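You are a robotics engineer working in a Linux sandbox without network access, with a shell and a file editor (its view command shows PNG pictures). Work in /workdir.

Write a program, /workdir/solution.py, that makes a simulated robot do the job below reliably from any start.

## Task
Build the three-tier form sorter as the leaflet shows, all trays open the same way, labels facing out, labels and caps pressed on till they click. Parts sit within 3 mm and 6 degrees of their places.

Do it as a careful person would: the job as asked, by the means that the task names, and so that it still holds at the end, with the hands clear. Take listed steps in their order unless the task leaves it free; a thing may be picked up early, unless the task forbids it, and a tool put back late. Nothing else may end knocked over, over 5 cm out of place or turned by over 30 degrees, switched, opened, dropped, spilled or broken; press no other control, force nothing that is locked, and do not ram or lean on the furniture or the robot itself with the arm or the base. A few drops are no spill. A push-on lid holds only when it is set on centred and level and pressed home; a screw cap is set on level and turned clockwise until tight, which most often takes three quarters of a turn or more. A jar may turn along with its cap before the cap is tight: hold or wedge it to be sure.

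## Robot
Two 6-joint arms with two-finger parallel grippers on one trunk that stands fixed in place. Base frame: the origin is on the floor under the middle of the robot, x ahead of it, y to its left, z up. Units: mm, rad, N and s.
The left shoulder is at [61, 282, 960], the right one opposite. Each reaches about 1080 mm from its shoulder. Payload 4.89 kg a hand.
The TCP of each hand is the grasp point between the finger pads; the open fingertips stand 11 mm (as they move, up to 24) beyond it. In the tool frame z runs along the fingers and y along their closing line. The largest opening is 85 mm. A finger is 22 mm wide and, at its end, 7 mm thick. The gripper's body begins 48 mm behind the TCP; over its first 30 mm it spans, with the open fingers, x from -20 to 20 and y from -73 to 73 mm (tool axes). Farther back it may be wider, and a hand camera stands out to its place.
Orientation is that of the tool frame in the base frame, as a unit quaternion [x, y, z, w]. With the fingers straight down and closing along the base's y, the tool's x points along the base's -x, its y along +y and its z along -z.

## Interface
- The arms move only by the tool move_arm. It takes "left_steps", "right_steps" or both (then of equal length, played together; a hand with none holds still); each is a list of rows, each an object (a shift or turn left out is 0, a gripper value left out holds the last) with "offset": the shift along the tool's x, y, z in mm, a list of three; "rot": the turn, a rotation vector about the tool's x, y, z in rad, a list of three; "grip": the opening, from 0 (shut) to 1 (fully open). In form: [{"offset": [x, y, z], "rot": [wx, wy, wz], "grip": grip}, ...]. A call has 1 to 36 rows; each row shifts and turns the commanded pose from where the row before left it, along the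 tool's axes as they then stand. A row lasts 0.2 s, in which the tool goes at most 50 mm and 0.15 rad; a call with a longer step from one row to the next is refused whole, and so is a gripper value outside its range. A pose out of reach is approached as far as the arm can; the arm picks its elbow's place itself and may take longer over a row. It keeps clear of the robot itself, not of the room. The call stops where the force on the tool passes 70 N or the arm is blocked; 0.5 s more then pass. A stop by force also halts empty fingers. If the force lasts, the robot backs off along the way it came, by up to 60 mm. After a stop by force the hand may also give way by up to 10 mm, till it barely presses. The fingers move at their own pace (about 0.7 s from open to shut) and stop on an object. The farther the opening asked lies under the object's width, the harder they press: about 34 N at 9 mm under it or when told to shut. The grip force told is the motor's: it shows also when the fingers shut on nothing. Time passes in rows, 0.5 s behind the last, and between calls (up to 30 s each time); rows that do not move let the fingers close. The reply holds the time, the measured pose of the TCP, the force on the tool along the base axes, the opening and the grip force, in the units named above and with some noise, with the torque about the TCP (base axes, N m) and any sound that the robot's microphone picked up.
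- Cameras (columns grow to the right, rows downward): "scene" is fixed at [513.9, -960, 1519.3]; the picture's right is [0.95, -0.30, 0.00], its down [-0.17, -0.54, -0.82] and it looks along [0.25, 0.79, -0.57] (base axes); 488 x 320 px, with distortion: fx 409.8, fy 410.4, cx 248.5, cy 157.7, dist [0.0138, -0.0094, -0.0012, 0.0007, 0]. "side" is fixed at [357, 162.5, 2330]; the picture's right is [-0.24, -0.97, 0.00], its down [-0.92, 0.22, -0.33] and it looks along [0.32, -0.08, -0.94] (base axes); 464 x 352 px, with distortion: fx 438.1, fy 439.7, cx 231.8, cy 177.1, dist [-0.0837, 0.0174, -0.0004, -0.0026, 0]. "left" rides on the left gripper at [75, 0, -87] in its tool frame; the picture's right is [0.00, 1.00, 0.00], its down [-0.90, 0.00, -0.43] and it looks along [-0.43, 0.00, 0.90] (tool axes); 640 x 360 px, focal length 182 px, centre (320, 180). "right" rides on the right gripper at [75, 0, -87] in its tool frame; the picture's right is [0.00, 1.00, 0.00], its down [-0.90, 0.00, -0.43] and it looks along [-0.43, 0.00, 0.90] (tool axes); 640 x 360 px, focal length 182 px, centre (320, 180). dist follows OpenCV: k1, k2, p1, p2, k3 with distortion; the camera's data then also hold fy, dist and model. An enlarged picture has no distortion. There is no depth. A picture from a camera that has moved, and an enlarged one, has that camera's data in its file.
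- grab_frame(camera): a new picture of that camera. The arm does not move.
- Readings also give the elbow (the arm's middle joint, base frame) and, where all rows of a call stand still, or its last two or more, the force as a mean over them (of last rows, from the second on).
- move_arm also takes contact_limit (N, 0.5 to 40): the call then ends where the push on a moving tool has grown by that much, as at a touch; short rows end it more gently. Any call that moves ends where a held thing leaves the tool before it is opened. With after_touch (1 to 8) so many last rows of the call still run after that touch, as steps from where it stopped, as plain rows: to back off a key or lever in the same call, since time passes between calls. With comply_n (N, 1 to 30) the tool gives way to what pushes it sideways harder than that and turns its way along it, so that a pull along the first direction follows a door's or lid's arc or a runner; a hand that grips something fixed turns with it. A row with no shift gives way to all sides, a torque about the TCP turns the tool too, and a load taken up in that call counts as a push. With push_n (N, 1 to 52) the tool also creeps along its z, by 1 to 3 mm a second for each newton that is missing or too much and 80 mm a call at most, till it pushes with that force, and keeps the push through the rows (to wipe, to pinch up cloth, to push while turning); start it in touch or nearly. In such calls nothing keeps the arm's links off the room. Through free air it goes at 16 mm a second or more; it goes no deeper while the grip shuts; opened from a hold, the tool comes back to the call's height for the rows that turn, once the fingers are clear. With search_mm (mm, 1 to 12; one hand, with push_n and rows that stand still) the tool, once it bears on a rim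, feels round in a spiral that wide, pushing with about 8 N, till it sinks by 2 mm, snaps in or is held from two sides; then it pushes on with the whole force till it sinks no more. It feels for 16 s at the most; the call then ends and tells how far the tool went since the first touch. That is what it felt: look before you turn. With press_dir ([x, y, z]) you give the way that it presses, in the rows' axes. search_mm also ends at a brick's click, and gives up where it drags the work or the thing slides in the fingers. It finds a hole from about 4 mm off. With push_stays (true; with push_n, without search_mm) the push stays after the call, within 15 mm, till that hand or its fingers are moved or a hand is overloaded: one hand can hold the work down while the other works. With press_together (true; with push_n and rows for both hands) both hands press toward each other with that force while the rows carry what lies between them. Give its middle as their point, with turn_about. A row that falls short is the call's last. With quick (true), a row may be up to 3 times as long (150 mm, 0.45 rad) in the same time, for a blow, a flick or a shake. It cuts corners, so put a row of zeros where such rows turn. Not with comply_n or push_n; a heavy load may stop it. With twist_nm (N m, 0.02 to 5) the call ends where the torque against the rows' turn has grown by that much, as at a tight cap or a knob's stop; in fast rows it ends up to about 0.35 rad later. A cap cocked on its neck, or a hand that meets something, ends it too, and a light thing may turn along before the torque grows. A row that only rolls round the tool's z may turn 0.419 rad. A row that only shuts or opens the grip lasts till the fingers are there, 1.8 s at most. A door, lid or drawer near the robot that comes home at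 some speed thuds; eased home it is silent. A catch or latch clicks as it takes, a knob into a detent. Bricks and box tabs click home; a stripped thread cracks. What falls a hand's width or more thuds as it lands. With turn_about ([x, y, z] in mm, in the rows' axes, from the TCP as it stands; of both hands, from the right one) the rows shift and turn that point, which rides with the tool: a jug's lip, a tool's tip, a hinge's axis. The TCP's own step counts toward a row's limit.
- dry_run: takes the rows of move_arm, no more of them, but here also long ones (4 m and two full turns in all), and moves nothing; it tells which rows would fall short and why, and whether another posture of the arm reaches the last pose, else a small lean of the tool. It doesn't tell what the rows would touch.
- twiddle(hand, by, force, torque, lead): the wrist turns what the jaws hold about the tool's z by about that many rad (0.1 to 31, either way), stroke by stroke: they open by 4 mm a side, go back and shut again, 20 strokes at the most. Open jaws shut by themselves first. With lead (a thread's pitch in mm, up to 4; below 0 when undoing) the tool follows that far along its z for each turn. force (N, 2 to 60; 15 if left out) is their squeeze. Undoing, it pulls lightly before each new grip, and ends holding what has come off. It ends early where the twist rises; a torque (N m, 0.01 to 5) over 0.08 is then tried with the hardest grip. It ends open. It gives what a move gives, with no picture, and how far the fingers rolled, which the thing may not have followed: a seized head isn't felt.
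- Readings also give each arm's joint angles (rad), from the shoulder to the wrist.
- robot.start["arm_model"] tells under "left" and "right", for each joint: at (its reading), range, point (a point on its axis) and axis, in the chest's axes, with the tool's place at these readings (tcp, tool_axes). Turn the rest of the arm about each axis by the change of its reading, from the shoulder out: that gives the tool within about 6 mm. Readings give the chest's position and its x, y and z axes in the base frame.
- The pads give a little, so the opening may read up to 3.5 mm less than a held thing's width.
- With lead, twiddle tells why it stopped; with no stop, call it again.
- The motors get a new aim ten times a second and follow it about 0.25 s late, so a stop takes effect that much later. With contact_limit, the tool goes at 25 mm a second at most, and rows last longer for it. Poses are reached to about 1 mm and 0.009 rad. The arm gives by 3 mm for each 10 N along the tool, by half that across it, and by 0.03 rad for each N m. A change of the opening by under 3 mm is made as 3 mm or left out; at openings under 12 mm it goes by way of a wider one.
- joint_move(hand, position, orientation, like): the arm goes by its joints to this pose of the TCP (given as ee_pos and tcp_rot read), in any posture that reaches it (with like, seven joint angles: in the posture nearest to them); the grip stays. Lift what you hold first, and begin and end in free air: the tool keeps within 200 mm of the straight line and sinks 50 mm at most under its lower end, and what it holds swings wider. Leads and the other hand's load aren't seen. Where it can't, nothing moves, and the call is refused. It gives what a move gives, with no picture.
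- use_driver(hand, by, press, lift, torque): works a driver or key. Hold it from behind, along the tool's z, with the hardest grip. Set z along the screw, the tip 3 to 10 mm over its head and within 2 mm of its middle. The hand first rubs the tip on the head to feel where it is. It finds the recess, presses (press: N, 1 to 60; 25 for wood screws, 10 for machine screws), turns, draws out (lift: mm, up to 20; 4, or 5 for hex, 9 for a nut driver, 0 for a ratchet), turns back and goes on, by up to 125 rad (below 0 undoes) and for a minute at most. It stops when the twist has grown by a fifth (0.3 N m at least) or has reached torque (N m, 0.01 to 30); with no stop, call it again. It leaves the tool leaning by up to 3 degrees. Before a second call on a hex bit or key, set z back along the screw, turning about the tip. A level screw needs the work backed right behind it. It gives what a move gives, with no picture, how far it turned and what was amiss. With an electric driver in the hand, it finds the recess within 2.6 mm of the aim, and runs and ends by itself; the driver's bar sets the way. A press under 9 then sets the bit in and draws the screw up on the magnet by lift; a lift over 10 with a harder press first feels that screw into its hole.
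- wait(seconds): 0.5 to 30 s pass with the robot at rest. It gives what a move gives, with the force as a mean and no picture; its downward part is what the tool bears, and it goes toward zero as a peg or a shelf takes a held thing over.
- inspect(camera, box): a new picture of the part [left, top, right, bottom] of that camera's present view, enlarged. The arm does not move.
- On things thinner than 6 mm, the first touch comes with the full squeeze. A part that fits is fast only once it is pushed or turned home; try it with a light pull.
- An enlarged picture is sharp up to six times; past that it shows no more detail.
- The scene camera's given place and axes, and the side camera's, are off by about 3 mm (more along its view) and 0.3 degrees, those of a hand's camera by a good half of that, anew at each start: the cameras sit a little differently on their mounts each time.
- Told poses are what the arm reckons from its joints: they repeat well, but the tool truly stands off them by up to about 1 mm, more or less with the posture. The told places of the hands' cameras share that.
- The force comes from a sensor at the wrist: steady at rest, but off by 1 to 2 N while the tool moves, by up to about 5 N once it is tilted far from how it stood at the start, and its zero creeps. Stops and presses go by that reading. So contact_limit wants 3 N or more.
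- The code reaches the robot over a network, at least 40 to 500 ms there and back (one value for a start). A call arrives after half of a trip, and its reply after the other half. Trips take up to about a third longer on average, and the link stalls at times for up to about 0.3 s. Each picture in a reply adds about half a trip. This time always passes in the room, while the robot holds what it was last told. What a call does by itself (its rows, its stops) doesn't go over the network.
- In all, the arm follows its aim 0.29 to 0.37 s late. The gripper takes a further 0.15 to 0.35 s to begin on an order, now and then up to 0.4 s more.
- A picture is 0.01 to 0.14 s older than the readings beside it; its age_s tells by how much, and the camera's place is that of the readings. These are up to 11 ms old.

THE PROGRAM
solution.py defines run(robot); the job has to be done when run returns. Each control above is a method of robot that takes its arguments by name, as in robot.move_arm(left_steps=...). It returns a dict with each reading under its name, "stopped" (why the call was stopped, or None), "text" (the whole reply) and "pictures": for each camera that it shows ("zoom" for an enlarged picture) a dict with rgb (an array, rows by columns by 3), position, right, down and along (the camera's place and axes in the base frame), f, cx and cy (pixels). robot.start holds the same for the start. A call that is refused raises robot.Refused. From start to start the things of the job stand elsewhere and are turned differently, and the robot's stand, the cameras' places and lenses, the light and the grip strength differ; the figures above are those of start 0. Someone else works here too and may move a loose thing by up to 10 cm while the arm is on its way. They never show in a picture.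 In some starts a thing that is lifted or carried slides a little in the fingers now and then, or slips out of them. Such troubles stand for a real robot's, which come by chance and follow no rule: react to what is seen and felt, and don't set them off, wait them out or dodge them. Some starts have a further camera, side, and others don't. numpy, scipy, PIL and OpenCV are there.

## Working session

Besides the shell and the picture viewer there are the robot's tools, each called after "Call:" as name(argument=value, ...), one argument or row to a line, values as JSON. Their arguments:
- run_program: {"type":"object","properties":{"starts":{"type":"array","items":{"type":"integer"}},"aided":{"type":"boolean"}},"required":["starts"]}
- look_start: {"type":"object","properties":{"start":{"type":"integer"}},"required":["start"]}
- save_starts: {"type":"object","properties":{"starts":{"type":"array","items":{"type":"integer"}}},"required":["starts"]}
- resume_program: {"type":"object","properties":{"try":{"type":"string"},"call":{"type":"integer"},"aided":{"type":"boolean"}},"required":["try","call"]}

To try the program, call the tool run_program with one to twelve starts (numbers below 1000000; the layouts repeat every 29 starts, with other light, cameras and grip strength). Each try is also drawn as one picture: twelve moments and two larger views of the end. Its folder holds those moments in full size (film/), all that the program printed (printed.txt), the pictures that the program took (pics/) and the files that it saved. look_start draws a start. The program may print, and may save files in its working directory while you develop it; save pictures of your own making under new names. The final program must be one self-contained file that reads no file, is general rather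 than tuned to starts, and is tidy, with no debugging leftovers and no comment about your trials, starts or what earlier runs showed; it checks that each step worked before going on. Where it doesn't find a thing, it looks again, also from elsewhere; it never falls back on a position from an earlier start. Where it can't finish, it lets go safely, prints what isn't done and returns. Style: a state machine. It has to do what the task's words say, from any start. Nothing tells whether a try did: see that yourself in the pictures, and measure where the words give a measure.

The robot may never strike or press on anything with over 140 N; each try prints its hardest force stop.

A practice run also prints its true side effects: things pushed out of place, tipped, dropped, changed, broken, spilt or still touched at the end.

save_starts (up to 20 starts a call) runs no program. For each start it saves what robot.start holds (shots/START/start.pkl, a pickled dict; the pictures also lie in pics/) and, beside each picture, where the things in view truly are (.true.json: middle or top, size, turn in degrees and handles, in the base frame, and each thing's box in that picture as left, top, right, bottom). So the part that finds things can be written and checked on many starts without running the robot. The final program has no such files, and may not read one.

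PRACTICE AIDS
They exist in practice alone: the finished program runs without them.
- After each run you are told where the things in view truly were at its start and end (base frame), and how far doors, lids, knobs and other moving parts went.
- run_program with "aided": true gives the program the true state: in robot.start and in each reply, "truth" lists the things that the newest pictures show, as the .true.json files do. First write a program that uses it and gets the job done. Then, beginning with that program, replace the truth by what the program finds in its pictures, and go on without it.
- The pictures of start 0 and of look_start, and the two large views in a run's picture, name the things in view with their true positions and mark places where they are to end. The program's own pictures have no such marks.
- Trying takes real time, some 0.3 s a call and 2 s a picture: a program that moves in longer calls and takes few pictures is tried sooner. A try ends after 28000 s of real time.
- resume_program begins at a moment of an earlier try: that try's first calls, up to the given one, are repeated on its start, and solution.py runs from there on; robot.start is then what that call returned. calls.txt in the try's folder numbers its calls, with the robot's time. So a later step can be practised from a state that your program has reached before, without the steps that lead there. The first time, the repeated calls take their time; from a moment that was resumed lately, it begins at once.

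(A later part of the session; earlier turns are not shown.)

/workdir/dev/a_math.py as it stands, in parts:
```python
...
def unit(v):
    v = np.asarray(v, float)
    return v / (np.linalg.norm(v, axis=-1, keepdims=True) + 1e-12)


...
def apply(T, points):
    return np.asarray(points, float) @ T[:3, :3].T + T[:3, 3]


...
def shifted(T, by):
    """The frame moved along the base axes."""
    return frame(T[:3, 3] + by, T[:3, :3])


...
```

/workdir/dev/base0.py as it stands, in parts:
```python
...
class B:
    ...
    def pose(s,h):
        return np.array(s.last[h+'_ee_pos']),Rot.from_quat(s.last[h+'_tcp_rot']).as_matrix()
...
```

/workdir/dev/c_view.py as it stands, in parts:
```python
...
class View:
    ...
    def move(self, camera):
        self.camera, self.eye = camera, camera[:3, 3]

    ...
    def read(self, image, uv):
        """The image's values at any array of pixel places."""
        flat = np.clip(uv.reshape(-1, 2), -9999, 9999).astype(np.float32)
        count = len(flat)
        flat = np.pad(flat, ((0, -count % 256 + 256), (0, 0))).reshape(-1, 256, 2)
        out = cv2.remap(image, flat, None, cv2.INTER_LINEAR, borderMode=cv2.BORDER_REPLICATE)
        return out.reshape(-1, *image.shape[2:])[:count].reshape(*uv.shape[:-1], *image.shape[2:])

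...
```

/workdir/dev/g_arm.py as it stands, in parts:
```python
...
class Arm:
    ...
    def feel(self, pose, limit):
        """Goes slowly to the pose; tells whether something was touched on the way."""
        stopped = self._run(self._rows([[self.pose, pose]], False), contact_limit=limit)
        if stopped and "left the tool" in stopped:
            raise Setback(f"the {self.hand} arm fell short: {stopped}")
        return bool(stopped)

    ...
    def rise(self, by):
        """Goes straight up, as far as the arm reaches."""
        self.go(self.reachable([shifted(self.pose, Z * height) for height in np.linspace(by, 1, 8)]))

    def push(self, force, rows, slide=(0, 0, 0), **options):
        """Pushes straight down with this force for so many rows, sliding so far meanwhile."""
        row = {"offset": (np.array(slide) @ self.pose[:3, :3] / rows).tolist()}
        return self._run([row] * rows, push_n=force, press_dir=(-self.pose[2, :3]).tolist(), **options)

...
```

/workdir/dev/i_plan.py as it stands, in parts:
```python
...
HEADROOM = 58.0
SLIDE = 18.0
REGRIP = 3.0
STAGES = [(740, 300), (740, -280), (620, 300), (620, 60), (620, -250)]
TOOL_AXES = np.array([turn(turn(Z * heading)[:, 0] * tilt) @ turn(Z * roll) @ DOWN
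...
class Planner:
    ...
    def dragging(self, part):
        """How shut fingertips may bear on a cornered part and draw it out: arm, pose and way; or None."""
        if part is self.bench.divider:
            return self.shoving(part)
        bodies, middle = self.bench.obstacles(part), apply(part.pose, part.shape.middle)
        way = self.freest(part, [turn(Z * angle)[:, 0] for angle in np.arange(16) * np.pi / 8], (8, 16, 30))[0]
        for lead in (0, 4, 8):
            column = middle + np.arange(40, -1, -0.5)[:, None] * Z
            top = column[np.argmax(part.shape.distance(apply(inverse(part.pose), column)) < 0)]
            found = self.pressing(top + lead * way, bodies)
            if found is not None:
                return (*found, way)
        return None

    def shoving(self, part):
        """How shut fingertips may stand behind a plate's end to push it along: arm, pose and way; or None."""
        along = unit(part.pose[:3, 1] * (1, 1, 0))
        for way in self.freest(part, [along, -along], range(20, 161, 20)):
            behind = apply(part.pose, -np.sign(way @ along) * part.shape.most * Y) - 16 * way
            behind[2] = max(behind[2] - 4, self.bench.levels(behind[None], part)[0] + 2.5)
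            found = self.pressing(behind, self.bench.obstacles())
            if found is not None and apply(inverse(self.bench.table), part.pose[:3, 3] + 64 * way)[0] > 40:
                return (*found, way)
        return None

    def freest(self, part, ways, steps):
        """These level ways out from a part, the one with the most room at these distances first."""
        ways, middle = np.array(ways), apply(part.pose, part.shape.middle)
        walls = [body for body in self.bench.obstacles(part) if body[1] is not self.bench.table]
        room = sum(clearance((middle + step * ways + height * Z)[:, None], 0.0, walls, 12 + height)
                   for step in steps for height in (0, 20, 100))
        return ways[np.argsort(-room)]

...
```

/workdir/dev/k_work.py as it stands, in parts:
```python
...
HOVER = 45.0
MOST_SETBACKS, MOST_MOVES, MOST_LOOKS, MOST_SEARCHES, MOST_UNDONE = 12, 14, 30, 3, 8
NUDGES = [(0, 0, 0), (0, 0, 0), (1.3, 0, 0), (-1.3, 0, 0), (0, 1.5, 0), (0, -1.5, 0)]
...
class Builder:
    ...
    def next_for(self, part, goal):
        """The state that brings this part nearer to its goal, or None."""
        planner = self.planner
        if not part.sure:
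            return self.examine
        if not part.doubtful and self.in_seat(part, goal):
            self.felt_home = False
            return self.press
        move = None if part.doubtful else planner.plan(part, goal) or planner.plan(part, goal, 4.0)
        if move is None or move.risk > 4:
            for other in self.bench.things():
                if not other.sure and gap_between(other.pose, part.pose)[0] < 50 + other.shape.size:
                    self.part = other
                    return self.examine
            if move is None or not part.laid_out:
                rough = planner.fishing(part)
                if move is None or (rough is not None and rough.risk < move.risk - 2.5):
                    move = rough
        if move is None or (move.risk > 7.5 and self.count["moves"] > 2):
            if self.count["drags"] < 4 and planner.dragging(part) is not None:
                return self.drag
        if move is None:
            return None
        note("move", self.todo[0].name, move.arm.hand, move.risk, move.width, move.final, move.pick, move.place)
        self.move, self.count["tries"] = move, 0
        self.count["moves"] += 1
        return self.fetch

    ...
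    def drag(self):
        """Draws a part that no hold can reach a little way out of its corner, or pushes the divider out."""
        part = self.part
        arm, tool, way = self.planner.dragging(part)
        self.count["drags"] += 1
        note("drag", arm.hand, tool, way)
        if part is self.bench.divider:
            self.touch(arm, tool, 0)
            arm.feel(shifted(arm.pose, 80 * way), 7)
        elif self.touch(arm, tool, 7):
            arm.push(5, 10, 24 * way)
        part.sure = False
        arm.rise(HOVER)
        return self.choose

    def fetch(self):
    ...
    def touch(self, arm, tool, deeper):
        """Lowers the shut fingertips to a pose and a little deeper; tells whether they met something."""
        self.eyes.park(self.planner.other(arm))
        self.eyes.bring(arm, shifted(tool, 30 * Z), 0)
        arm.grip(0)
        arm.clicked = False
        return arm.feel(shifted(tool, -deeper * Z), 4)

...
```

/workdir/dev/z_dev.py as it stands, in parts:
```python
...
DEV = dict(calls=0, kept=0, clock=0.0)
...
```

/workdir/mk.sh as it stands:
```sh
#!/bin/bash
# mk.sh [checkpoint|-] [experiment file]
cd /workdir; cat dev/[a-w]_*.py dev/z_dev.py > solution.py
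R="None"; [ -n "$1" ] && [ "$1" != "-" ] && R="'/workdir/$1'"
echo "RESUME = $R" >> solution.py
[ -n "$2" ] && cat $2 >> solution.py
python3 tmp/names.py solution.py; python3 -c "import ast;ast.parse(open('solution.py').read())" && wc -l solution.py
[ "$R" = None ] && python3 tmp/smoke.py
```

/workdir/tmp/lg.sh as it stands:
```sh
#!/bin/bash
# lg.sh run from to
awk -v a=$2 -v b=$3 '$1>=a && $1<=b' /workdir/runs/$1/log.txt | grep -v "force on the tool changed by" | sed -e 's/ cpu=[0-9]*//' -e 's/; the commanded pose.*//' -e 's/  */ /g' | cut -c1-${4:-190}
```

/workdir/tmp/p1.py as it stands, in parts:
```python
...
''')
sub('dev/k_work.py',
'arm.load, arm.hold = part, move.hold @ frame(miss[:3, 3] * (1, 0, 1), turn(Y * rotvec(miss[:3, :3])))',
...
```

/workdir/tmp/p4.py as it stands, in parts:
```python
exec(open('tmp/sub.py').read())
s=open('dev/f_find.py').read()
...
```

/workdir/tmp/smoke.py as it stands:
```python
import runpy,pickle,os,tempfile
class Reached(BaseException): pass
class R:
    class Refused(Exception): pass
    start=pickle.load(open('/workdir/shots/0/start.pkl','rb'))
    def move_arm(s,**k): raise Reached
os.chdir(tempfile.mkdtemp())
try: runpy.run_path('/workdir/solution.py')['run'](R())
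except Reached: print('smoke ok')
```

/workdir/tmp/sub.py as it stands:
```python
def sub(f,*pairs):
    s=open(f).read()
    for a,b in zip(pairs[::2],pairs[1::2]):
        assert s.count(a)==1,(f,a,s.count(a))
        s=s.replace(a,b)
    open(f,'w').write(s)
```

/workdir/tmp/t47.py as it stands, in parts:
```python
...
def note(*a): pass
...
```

```bash
cd /workdir; cat > tmp/ed1.py <<'E'
exec(open('tmp/sub.py').read())
sub('dev/k_work.py',
'''        if move is None or (move.risk > 7.5 and self.count["moves"] > 2):
            if self.count["drags"] < 4 and planner.dragging(part) is not None:
                return self.drag
''','''        cornered = move is None or (move.risk > 7.5 and self.count["moves"] > 2)
        if cornered and self.count["drags"] < MOST_DRAGS:
            plate = part is self.bench.divider
            if (plate or (part in self.bench.risers and self.count["drags"] % 2)) and planner.shoving(part):
                return self.shove
            if not plate and planner.dragging(part):
                return self.drag
''',
'''        """Draws a part that no hold can reach a little way out of its corner, or pushes the divider out."""
        part = self.part
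        arm, tool, way = self.planner.dragging(part)
        self.count["drags"] += 1
        note("drag", arm.hand, tool, way)
        if part is self.bench.divider:
            self.touch(arm, tool, 0)
            arm.feel(shifted(arm.pose, 80 * way), 7)
        elif self.touch(arm, tool, 7):
            arm.push(5, 10, 24 * way)
        part.sure = False
        arm.rise(HOVER)
        return self.choose
''','''        """Bears on a part that no hold can reach, and draws it a little way out of its corner."""
        arm, tool, way = self.planner.dragging(self.part)
        self.count["drags"] += 1
        note("drag", arm.hand, tool, way)
        if self.touch(arm, tool, 7):
            arm.push(5, 10, 24 * way)
        self.part.sure = False
        arm.rise(HOVER)
        return self.choose

    def shove(self):
        """Pushes a long part that no hold can reach out of its gap by its end."""
        arm, tool, way = self.planner.shoving(self.part)
        self.count["drags"] += 1
        note("shove", arm.hand, tool, way)
        self.touch(arm, tool, 0)
        arm.feel(shifted(arm.pose, 80 * way), 7)
        self.part.sure = False
        arm.rise(HOVER)
        return self.choose
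''',
'''MOST_SETBACKS, MOST_MOVES, MOST_LOOKS, MOST_SEARCHES, MOST_UNDONE = 12, 14, 30, 3, 8''',
'''MOST_SETBACKS, MOST_MOVES, MOST_LOOKS, MOST_SEARCHES, MOST_DRAGS, MOST_UNDONE = 12, 14, 30, 3, 6, 8''')
sub('dev/i_plan.py',
'''        if part is self.bench.divider:
            return self.shoving(part)
''','',
'''        """How shut fingertips may stand behind a plate's end to push it along: arm, pose and way; or None."""
        along = unit(part.pose[:3, 1] * (1, 1, 0))
        for way in self.freest(part, [along, -along], range(20, 161, 20)):
            behind = apply(part.pose, -np.sign(way @ along) * part.shape.most * Y) - 16 * way
''','''        """How shut fingertips may stand behind a part's end to push it along: arm, pose and way; or None."""
        axis = Z if part.shape.round else Y
        if abs(part.pose[2, :3] @ axis) > 0.5:
            return None
        along = unit(part.pose[:3, :3] @ axis * (1, 1, 0))
        for way in self.freest(part, [along, -along], range(20, 161, 20)):
            behind = apply(part.pose, -np.sign(way @ along) * part.shape.most * axis) - 16 * way
''')
E
python3 tmp/ed1.py; cat dev/d_parts.py | head -60
cat > dev/e10.py <<'E'
def experiment(b, state):
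    DEV['until'] = lambda b, s: s.__name__ == 'tick' or DEV['calls'] > 640
    b.count['drags'] = 0
    return b.choose
E
./mk.sh runs/031_start69/c0509.pkl dev/e10.py
```

```text
# ------------------------------------------------------ the parts of the kit

TRAY_HEIGHT, LIP_HEIGHT, TIER = 36.0, 16.0, 76.0
HOLES = [(90.0, 91.0), (90.0, -91.0), (-90.0, 91.0), (-90.0, -91.0)]
GUIDE_X = 70.0
RAIL_RISERS, RAIL_CAPS = (-115.0, -69.0, -23.0, 115.0), (23.0, 69.0)
BOARD_TOP, RAIL_TOP, HOLDER_Y = 8.0, 24.0, 50.0


def tray_shape(guides):
    """Origin under the middle of the floor, x toward the back wall."""
    boxes = [[(-117, 117), (-83, 83), (0, 4)], [(114, 117), (-80, 80), (4, 36)],
             [(-117, -114), (-80, 80), (4, 16)], [(-117, -114), (-15, 15), (16, 26)]]
    for side in (-1, 1):
        boxes.append([(-117, 117), (80 * side, 83 * side), (4, 36)])
        for way in (-1, 1) if guides else ():
            boxes.append([(GUIDE_X + 4.5 * way, GUIDE_X + 6.5 * way), (72 * side, 80 * side), (4, 36)])
    return Shape(boxes, rods=[(x, y, 0, 36, 9.5, 9.5) for x, y in HOLES],
                 rings=[(x, y, 36, 4.25) for x, y in HOLES], pitch=6)


def rack_shape(side):
    """A packing board with its rail; origin on the table under the middle of the rail."""
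    boxes = [[(-140, 140), (-255 * side, 75 * side), (0, BOARD_TOP)],
             [(-130, 130), (-12, 12), (BOARD_TOP, RAIL_TOP)]]
    for way in (-1, 1) if side < 0 else ():
        boxes.append([(-50, 50), (2.6 * way - HOLDER_Y, 8.5 * way - HOLDER_Y), (BOARD_TOP, 20)])
    return Shape(boxes, pitch=8)


PLAIN_TRAY, TOP_TRAY = tray_shape(False), tray_shape(True)
RISER_SHAPE = Shape(rods=[(0, 0, -20, 20, 7, 7), (0, 0, -29, 29, 4, 4), (0, 0, 29, 34, 4, 2),
                          (0, 0, -34, -29, 2, 4)], rings=[(0, 0, 34, 2), (0, 0, -34, 2)], pitch=2)
CAP_SHAPE = Shape(rods=[(0, 0, -7, 3, 9, 9), (0, 0, 3, 7, 9, 6), (0, 0, -12.5, -7, 4, 4),
                        (0, 0, -15, -12.5, 2.5, 4)],
                  rings=[(0, 0, 3, 9), (0, 0, 7, 6), (0, 0, -15, 2.5)], pitch=2)
LABEL_SHAPE = Shape([[(-5.75, 5.75), (-28.75, 28.75), (-9.75, 9.75)]], pitch=2.5)
DIVIDER_SHAPE = Shape([[(-2, 2), (-78.5, 78.5), (-20, 20)]], pitch=4)


# ---------------------------------------------------------------- the hand

CAMERA_BALL = (81, 0, -107, 24)


def finger_tip(opening):
    """How far the fingertips stand beyond the TCP."""
    return math.sqrt(57.5 ** 2 - (opening / 2 - 5.6) ** 2) - 33.0


def finger_lines(opening):
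    """The outline of the two finger plates as the hand's own camera sees it."""
    tip, paths = finger_tip(opening), []
    for side in (-1, 1):
        y, back = side * opening / 2, side * (opening / 2 + 6.5)
        paths += [[(-11, y, tip - 24), (-11, y, tip - 8)], [(-4, y, tip), (4, y, tip)],
                  [(10.15, y + side, tip - 2.2), (10.15, back - side, tip - 2.2)],
                  [(11, back, tip - 15), (11, back, tip - 7)],
2778 solution.py
```

Call:
resume_program(
  try="031_start69",
  call=509,
  aided=true,
)

```text
start 69: the program ran to its end; ended at 1067 s after 47 calls; force stops 0; side effects: none; picture: runs/032_start69/film.png
truly, at the start (base frame, mm): blue form tray middle [807.0, 130.0, 758.0], turned -86.0 degrees; riser middle [640.0, 518.0, 784.0], turned -90.0 degrees; riser middle [690.0, -263.0, 784.0], turned -85.0 degrees; riser middle [686.0, 518.0, 784.0], turned -90.0 degrees; riser middle [870.0, 519.0, 784.0], turned -90.0 degrees; green form tray middle [756.0, 368.0, 766.0], turned -90.0 degrees; riser middle [735.0, -260.0, 784.0], turned -85.0 degrees; riser middle [732.0, 518.0, 784.0], turned -90.0 degrees; riser middle [919.0, -244.0, 784.0], turned -85.0 degrees; riser middle [781.0, -256.0, 784.0], turned -85.0 degrees; red form tray middle [791.0, -104.0, 766.0], turned -85.0 degrees; divider middle [808.0, -304.0, 768.0], turned 5.0 degrees; blue label clip middle [869.0, 570.0, 754.0], turned -153.0 degrees; green label clip middle [808.0, 599.0, 753.0], turned 86.0 degrees; red label clip middle [755.0, 568.0, 758.0], turned 0.0 degrees; corner cap middle [968.0, 471.0, 749.0], turned 34.0 degrees
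truly, at the end (base frame, mm): blue form tray middle [806.0, 130.0, 758.0], turned -87.0 degrees; riser middle [711.0, 215.0, 872.0], turned -169.0 degrees; riser middle [722.0, 33.0, 872.0], turned -127.0 degrees; riser middle [891.0, 226.0, 872.0], turned -146.0 degrees; riser middle [890.0, 226.0, 796.0], turned 173.0 degrees; green form tray middle [806.0, 130.0, 834.0], turned -86.0 degrees; riser middle [722.0, 34.0, 796.0], turned -147.0 degrees; riser middle [711.0, 215.0, 796.0], turned -125.0 degrees; riser middle [902.0, 45.0, 796.0], turned -86.0 degrees; riser middle [901.0, 44.0, 872.0], turned -168.0 degrees; red form tray middle [806.0, 129.0, 910.0], turned -86.0 degrees; divider middle [876.0, 133.0, 916.0], turned 94.0 degrees; blue label clip middle [692.0, 123.0, 766.0], turned -86.0 degrees; green label clip middle [692.0, 122.0, 842.0], turned -86.0 degrees; red label clip middle [755.0, 568.0, 758.0], turned 0.0 degrees; corner cap middle [968.0, 471.0, 749.0], turned 34.0 degrees
```

```bash
cd /workdir; tmp/lg.sh 032_start69 500 600 150 | grep -v "refit\|at home\|reply" | head -50; ./mk.sh -
```

```text
 509 == choose t=0
 509 plan divider inf 2.19 inf 0.70
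 509 plan divider inf 2.19 inf 0.70
 509 fishing divider
 509 == shove t=0
 509 shove right <861.0 -282.6 778.2 x[-0.87 0.5 0. ] z[ 0. 0. -1.]> [-1.0 -0.1 -0.0]
 514 == choose t=989
 514 == examine t=989
 520 unrecognised divider [766.8 -289.7 757.7] 1.04
 520 == choose t=997
 520 == search t=997
 524 by edges 2.04 [709.8 -318.2 770.4] 1.54 [853.9 -332.2 764.8] 1.48 [785.1 -325.1 783.1]
 530 recognised divider <689.6 -295.3 757.4 x[ 0.03 -0.36 -0.93] z[-0.05 0.93 -0.36]> 1.85 0.58 False False
 530 == choose t=1016
 530 plan divider inf 2.19 inf 0.70
 530 plan divider inf 2.19 inf 0.70
 530 fishing divider 2.29 3.80 3.80 5.21
 530 move divider right 2.29 40.00 False <634.1 -291.6 774.1 x[-1. -0.06 -0.01] z[ 0.03 -0.36 -0.93]> None
 530 == fetch t=1016
 535 gripped False [-0.0 -0.2 -0.3] [-0.004 0.0 -0.0] 40.00 [-1.0 -0.6 1.3]
 536 == hand_over t=1033
 540 in hand divider [0.7 -0.3 0.6] [-0.0 -0.016 0.0] 0.86 0.86 42
 543 taken False 4.00 [0.3 -0.5 -0.1] [0.0 0.4 0.1]
 545 == carry t=1051
 548 in hand divider [0.0 -0.2 0.7] [-0.0 0.013 -0.0] 1.00 1.00 53
 548 == line_up t=1058
 551 in hand divider [0.0 -0.3 0.8] [0.001 0.017 -0.001] 0.98 0.98 54
 551 == insert t=1059
 552 over [0.3 0.3 35.7] [-0.001 -0.005 0.001] [0.2 -0.3 1.2]
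 553 down True [0.1 -0.1 -0.4] [-0.013 0.0 -0.001] [-0.4 0.5 2.3]
 555 == check t=1067
 556 == tick t=1067
UNDEFINED run experiment
2774 solution.py
smoke ok
```

```bash
cd /workdir; cat > tmp/ed1.py <<'E'
exec(open('tmp/sub.py').read())
sub('dev/k_work.py',
'''        arm.feel(shifted(arm.pose, 80 * way), 7)
        self.part.sure = False
''','''        arm.feel(shifted(arm.pose, 80 * way), 7)
        pushed = max((arm.pose - tool)[:3, 3] @ way - SHOVE_GAP, 0)
        self.part.pose, self.part.sure = shifted(self.part.pose, pushed * way), False
''')
sub('dev/i_plan.py','''part.shape.most * axis) - 16 * way''','''part.shape.most * axis) - SHOVE_GAP * way''','''SLIDE = 18.0
''','''SLIDE = 18.0
SHOVE_GAP = 16.0
''')
E
python3 tmp/ed1.py; ./mk.sh -
```

```text
UNDEFINED run experiment
2776 solution.py
smoke ok
```

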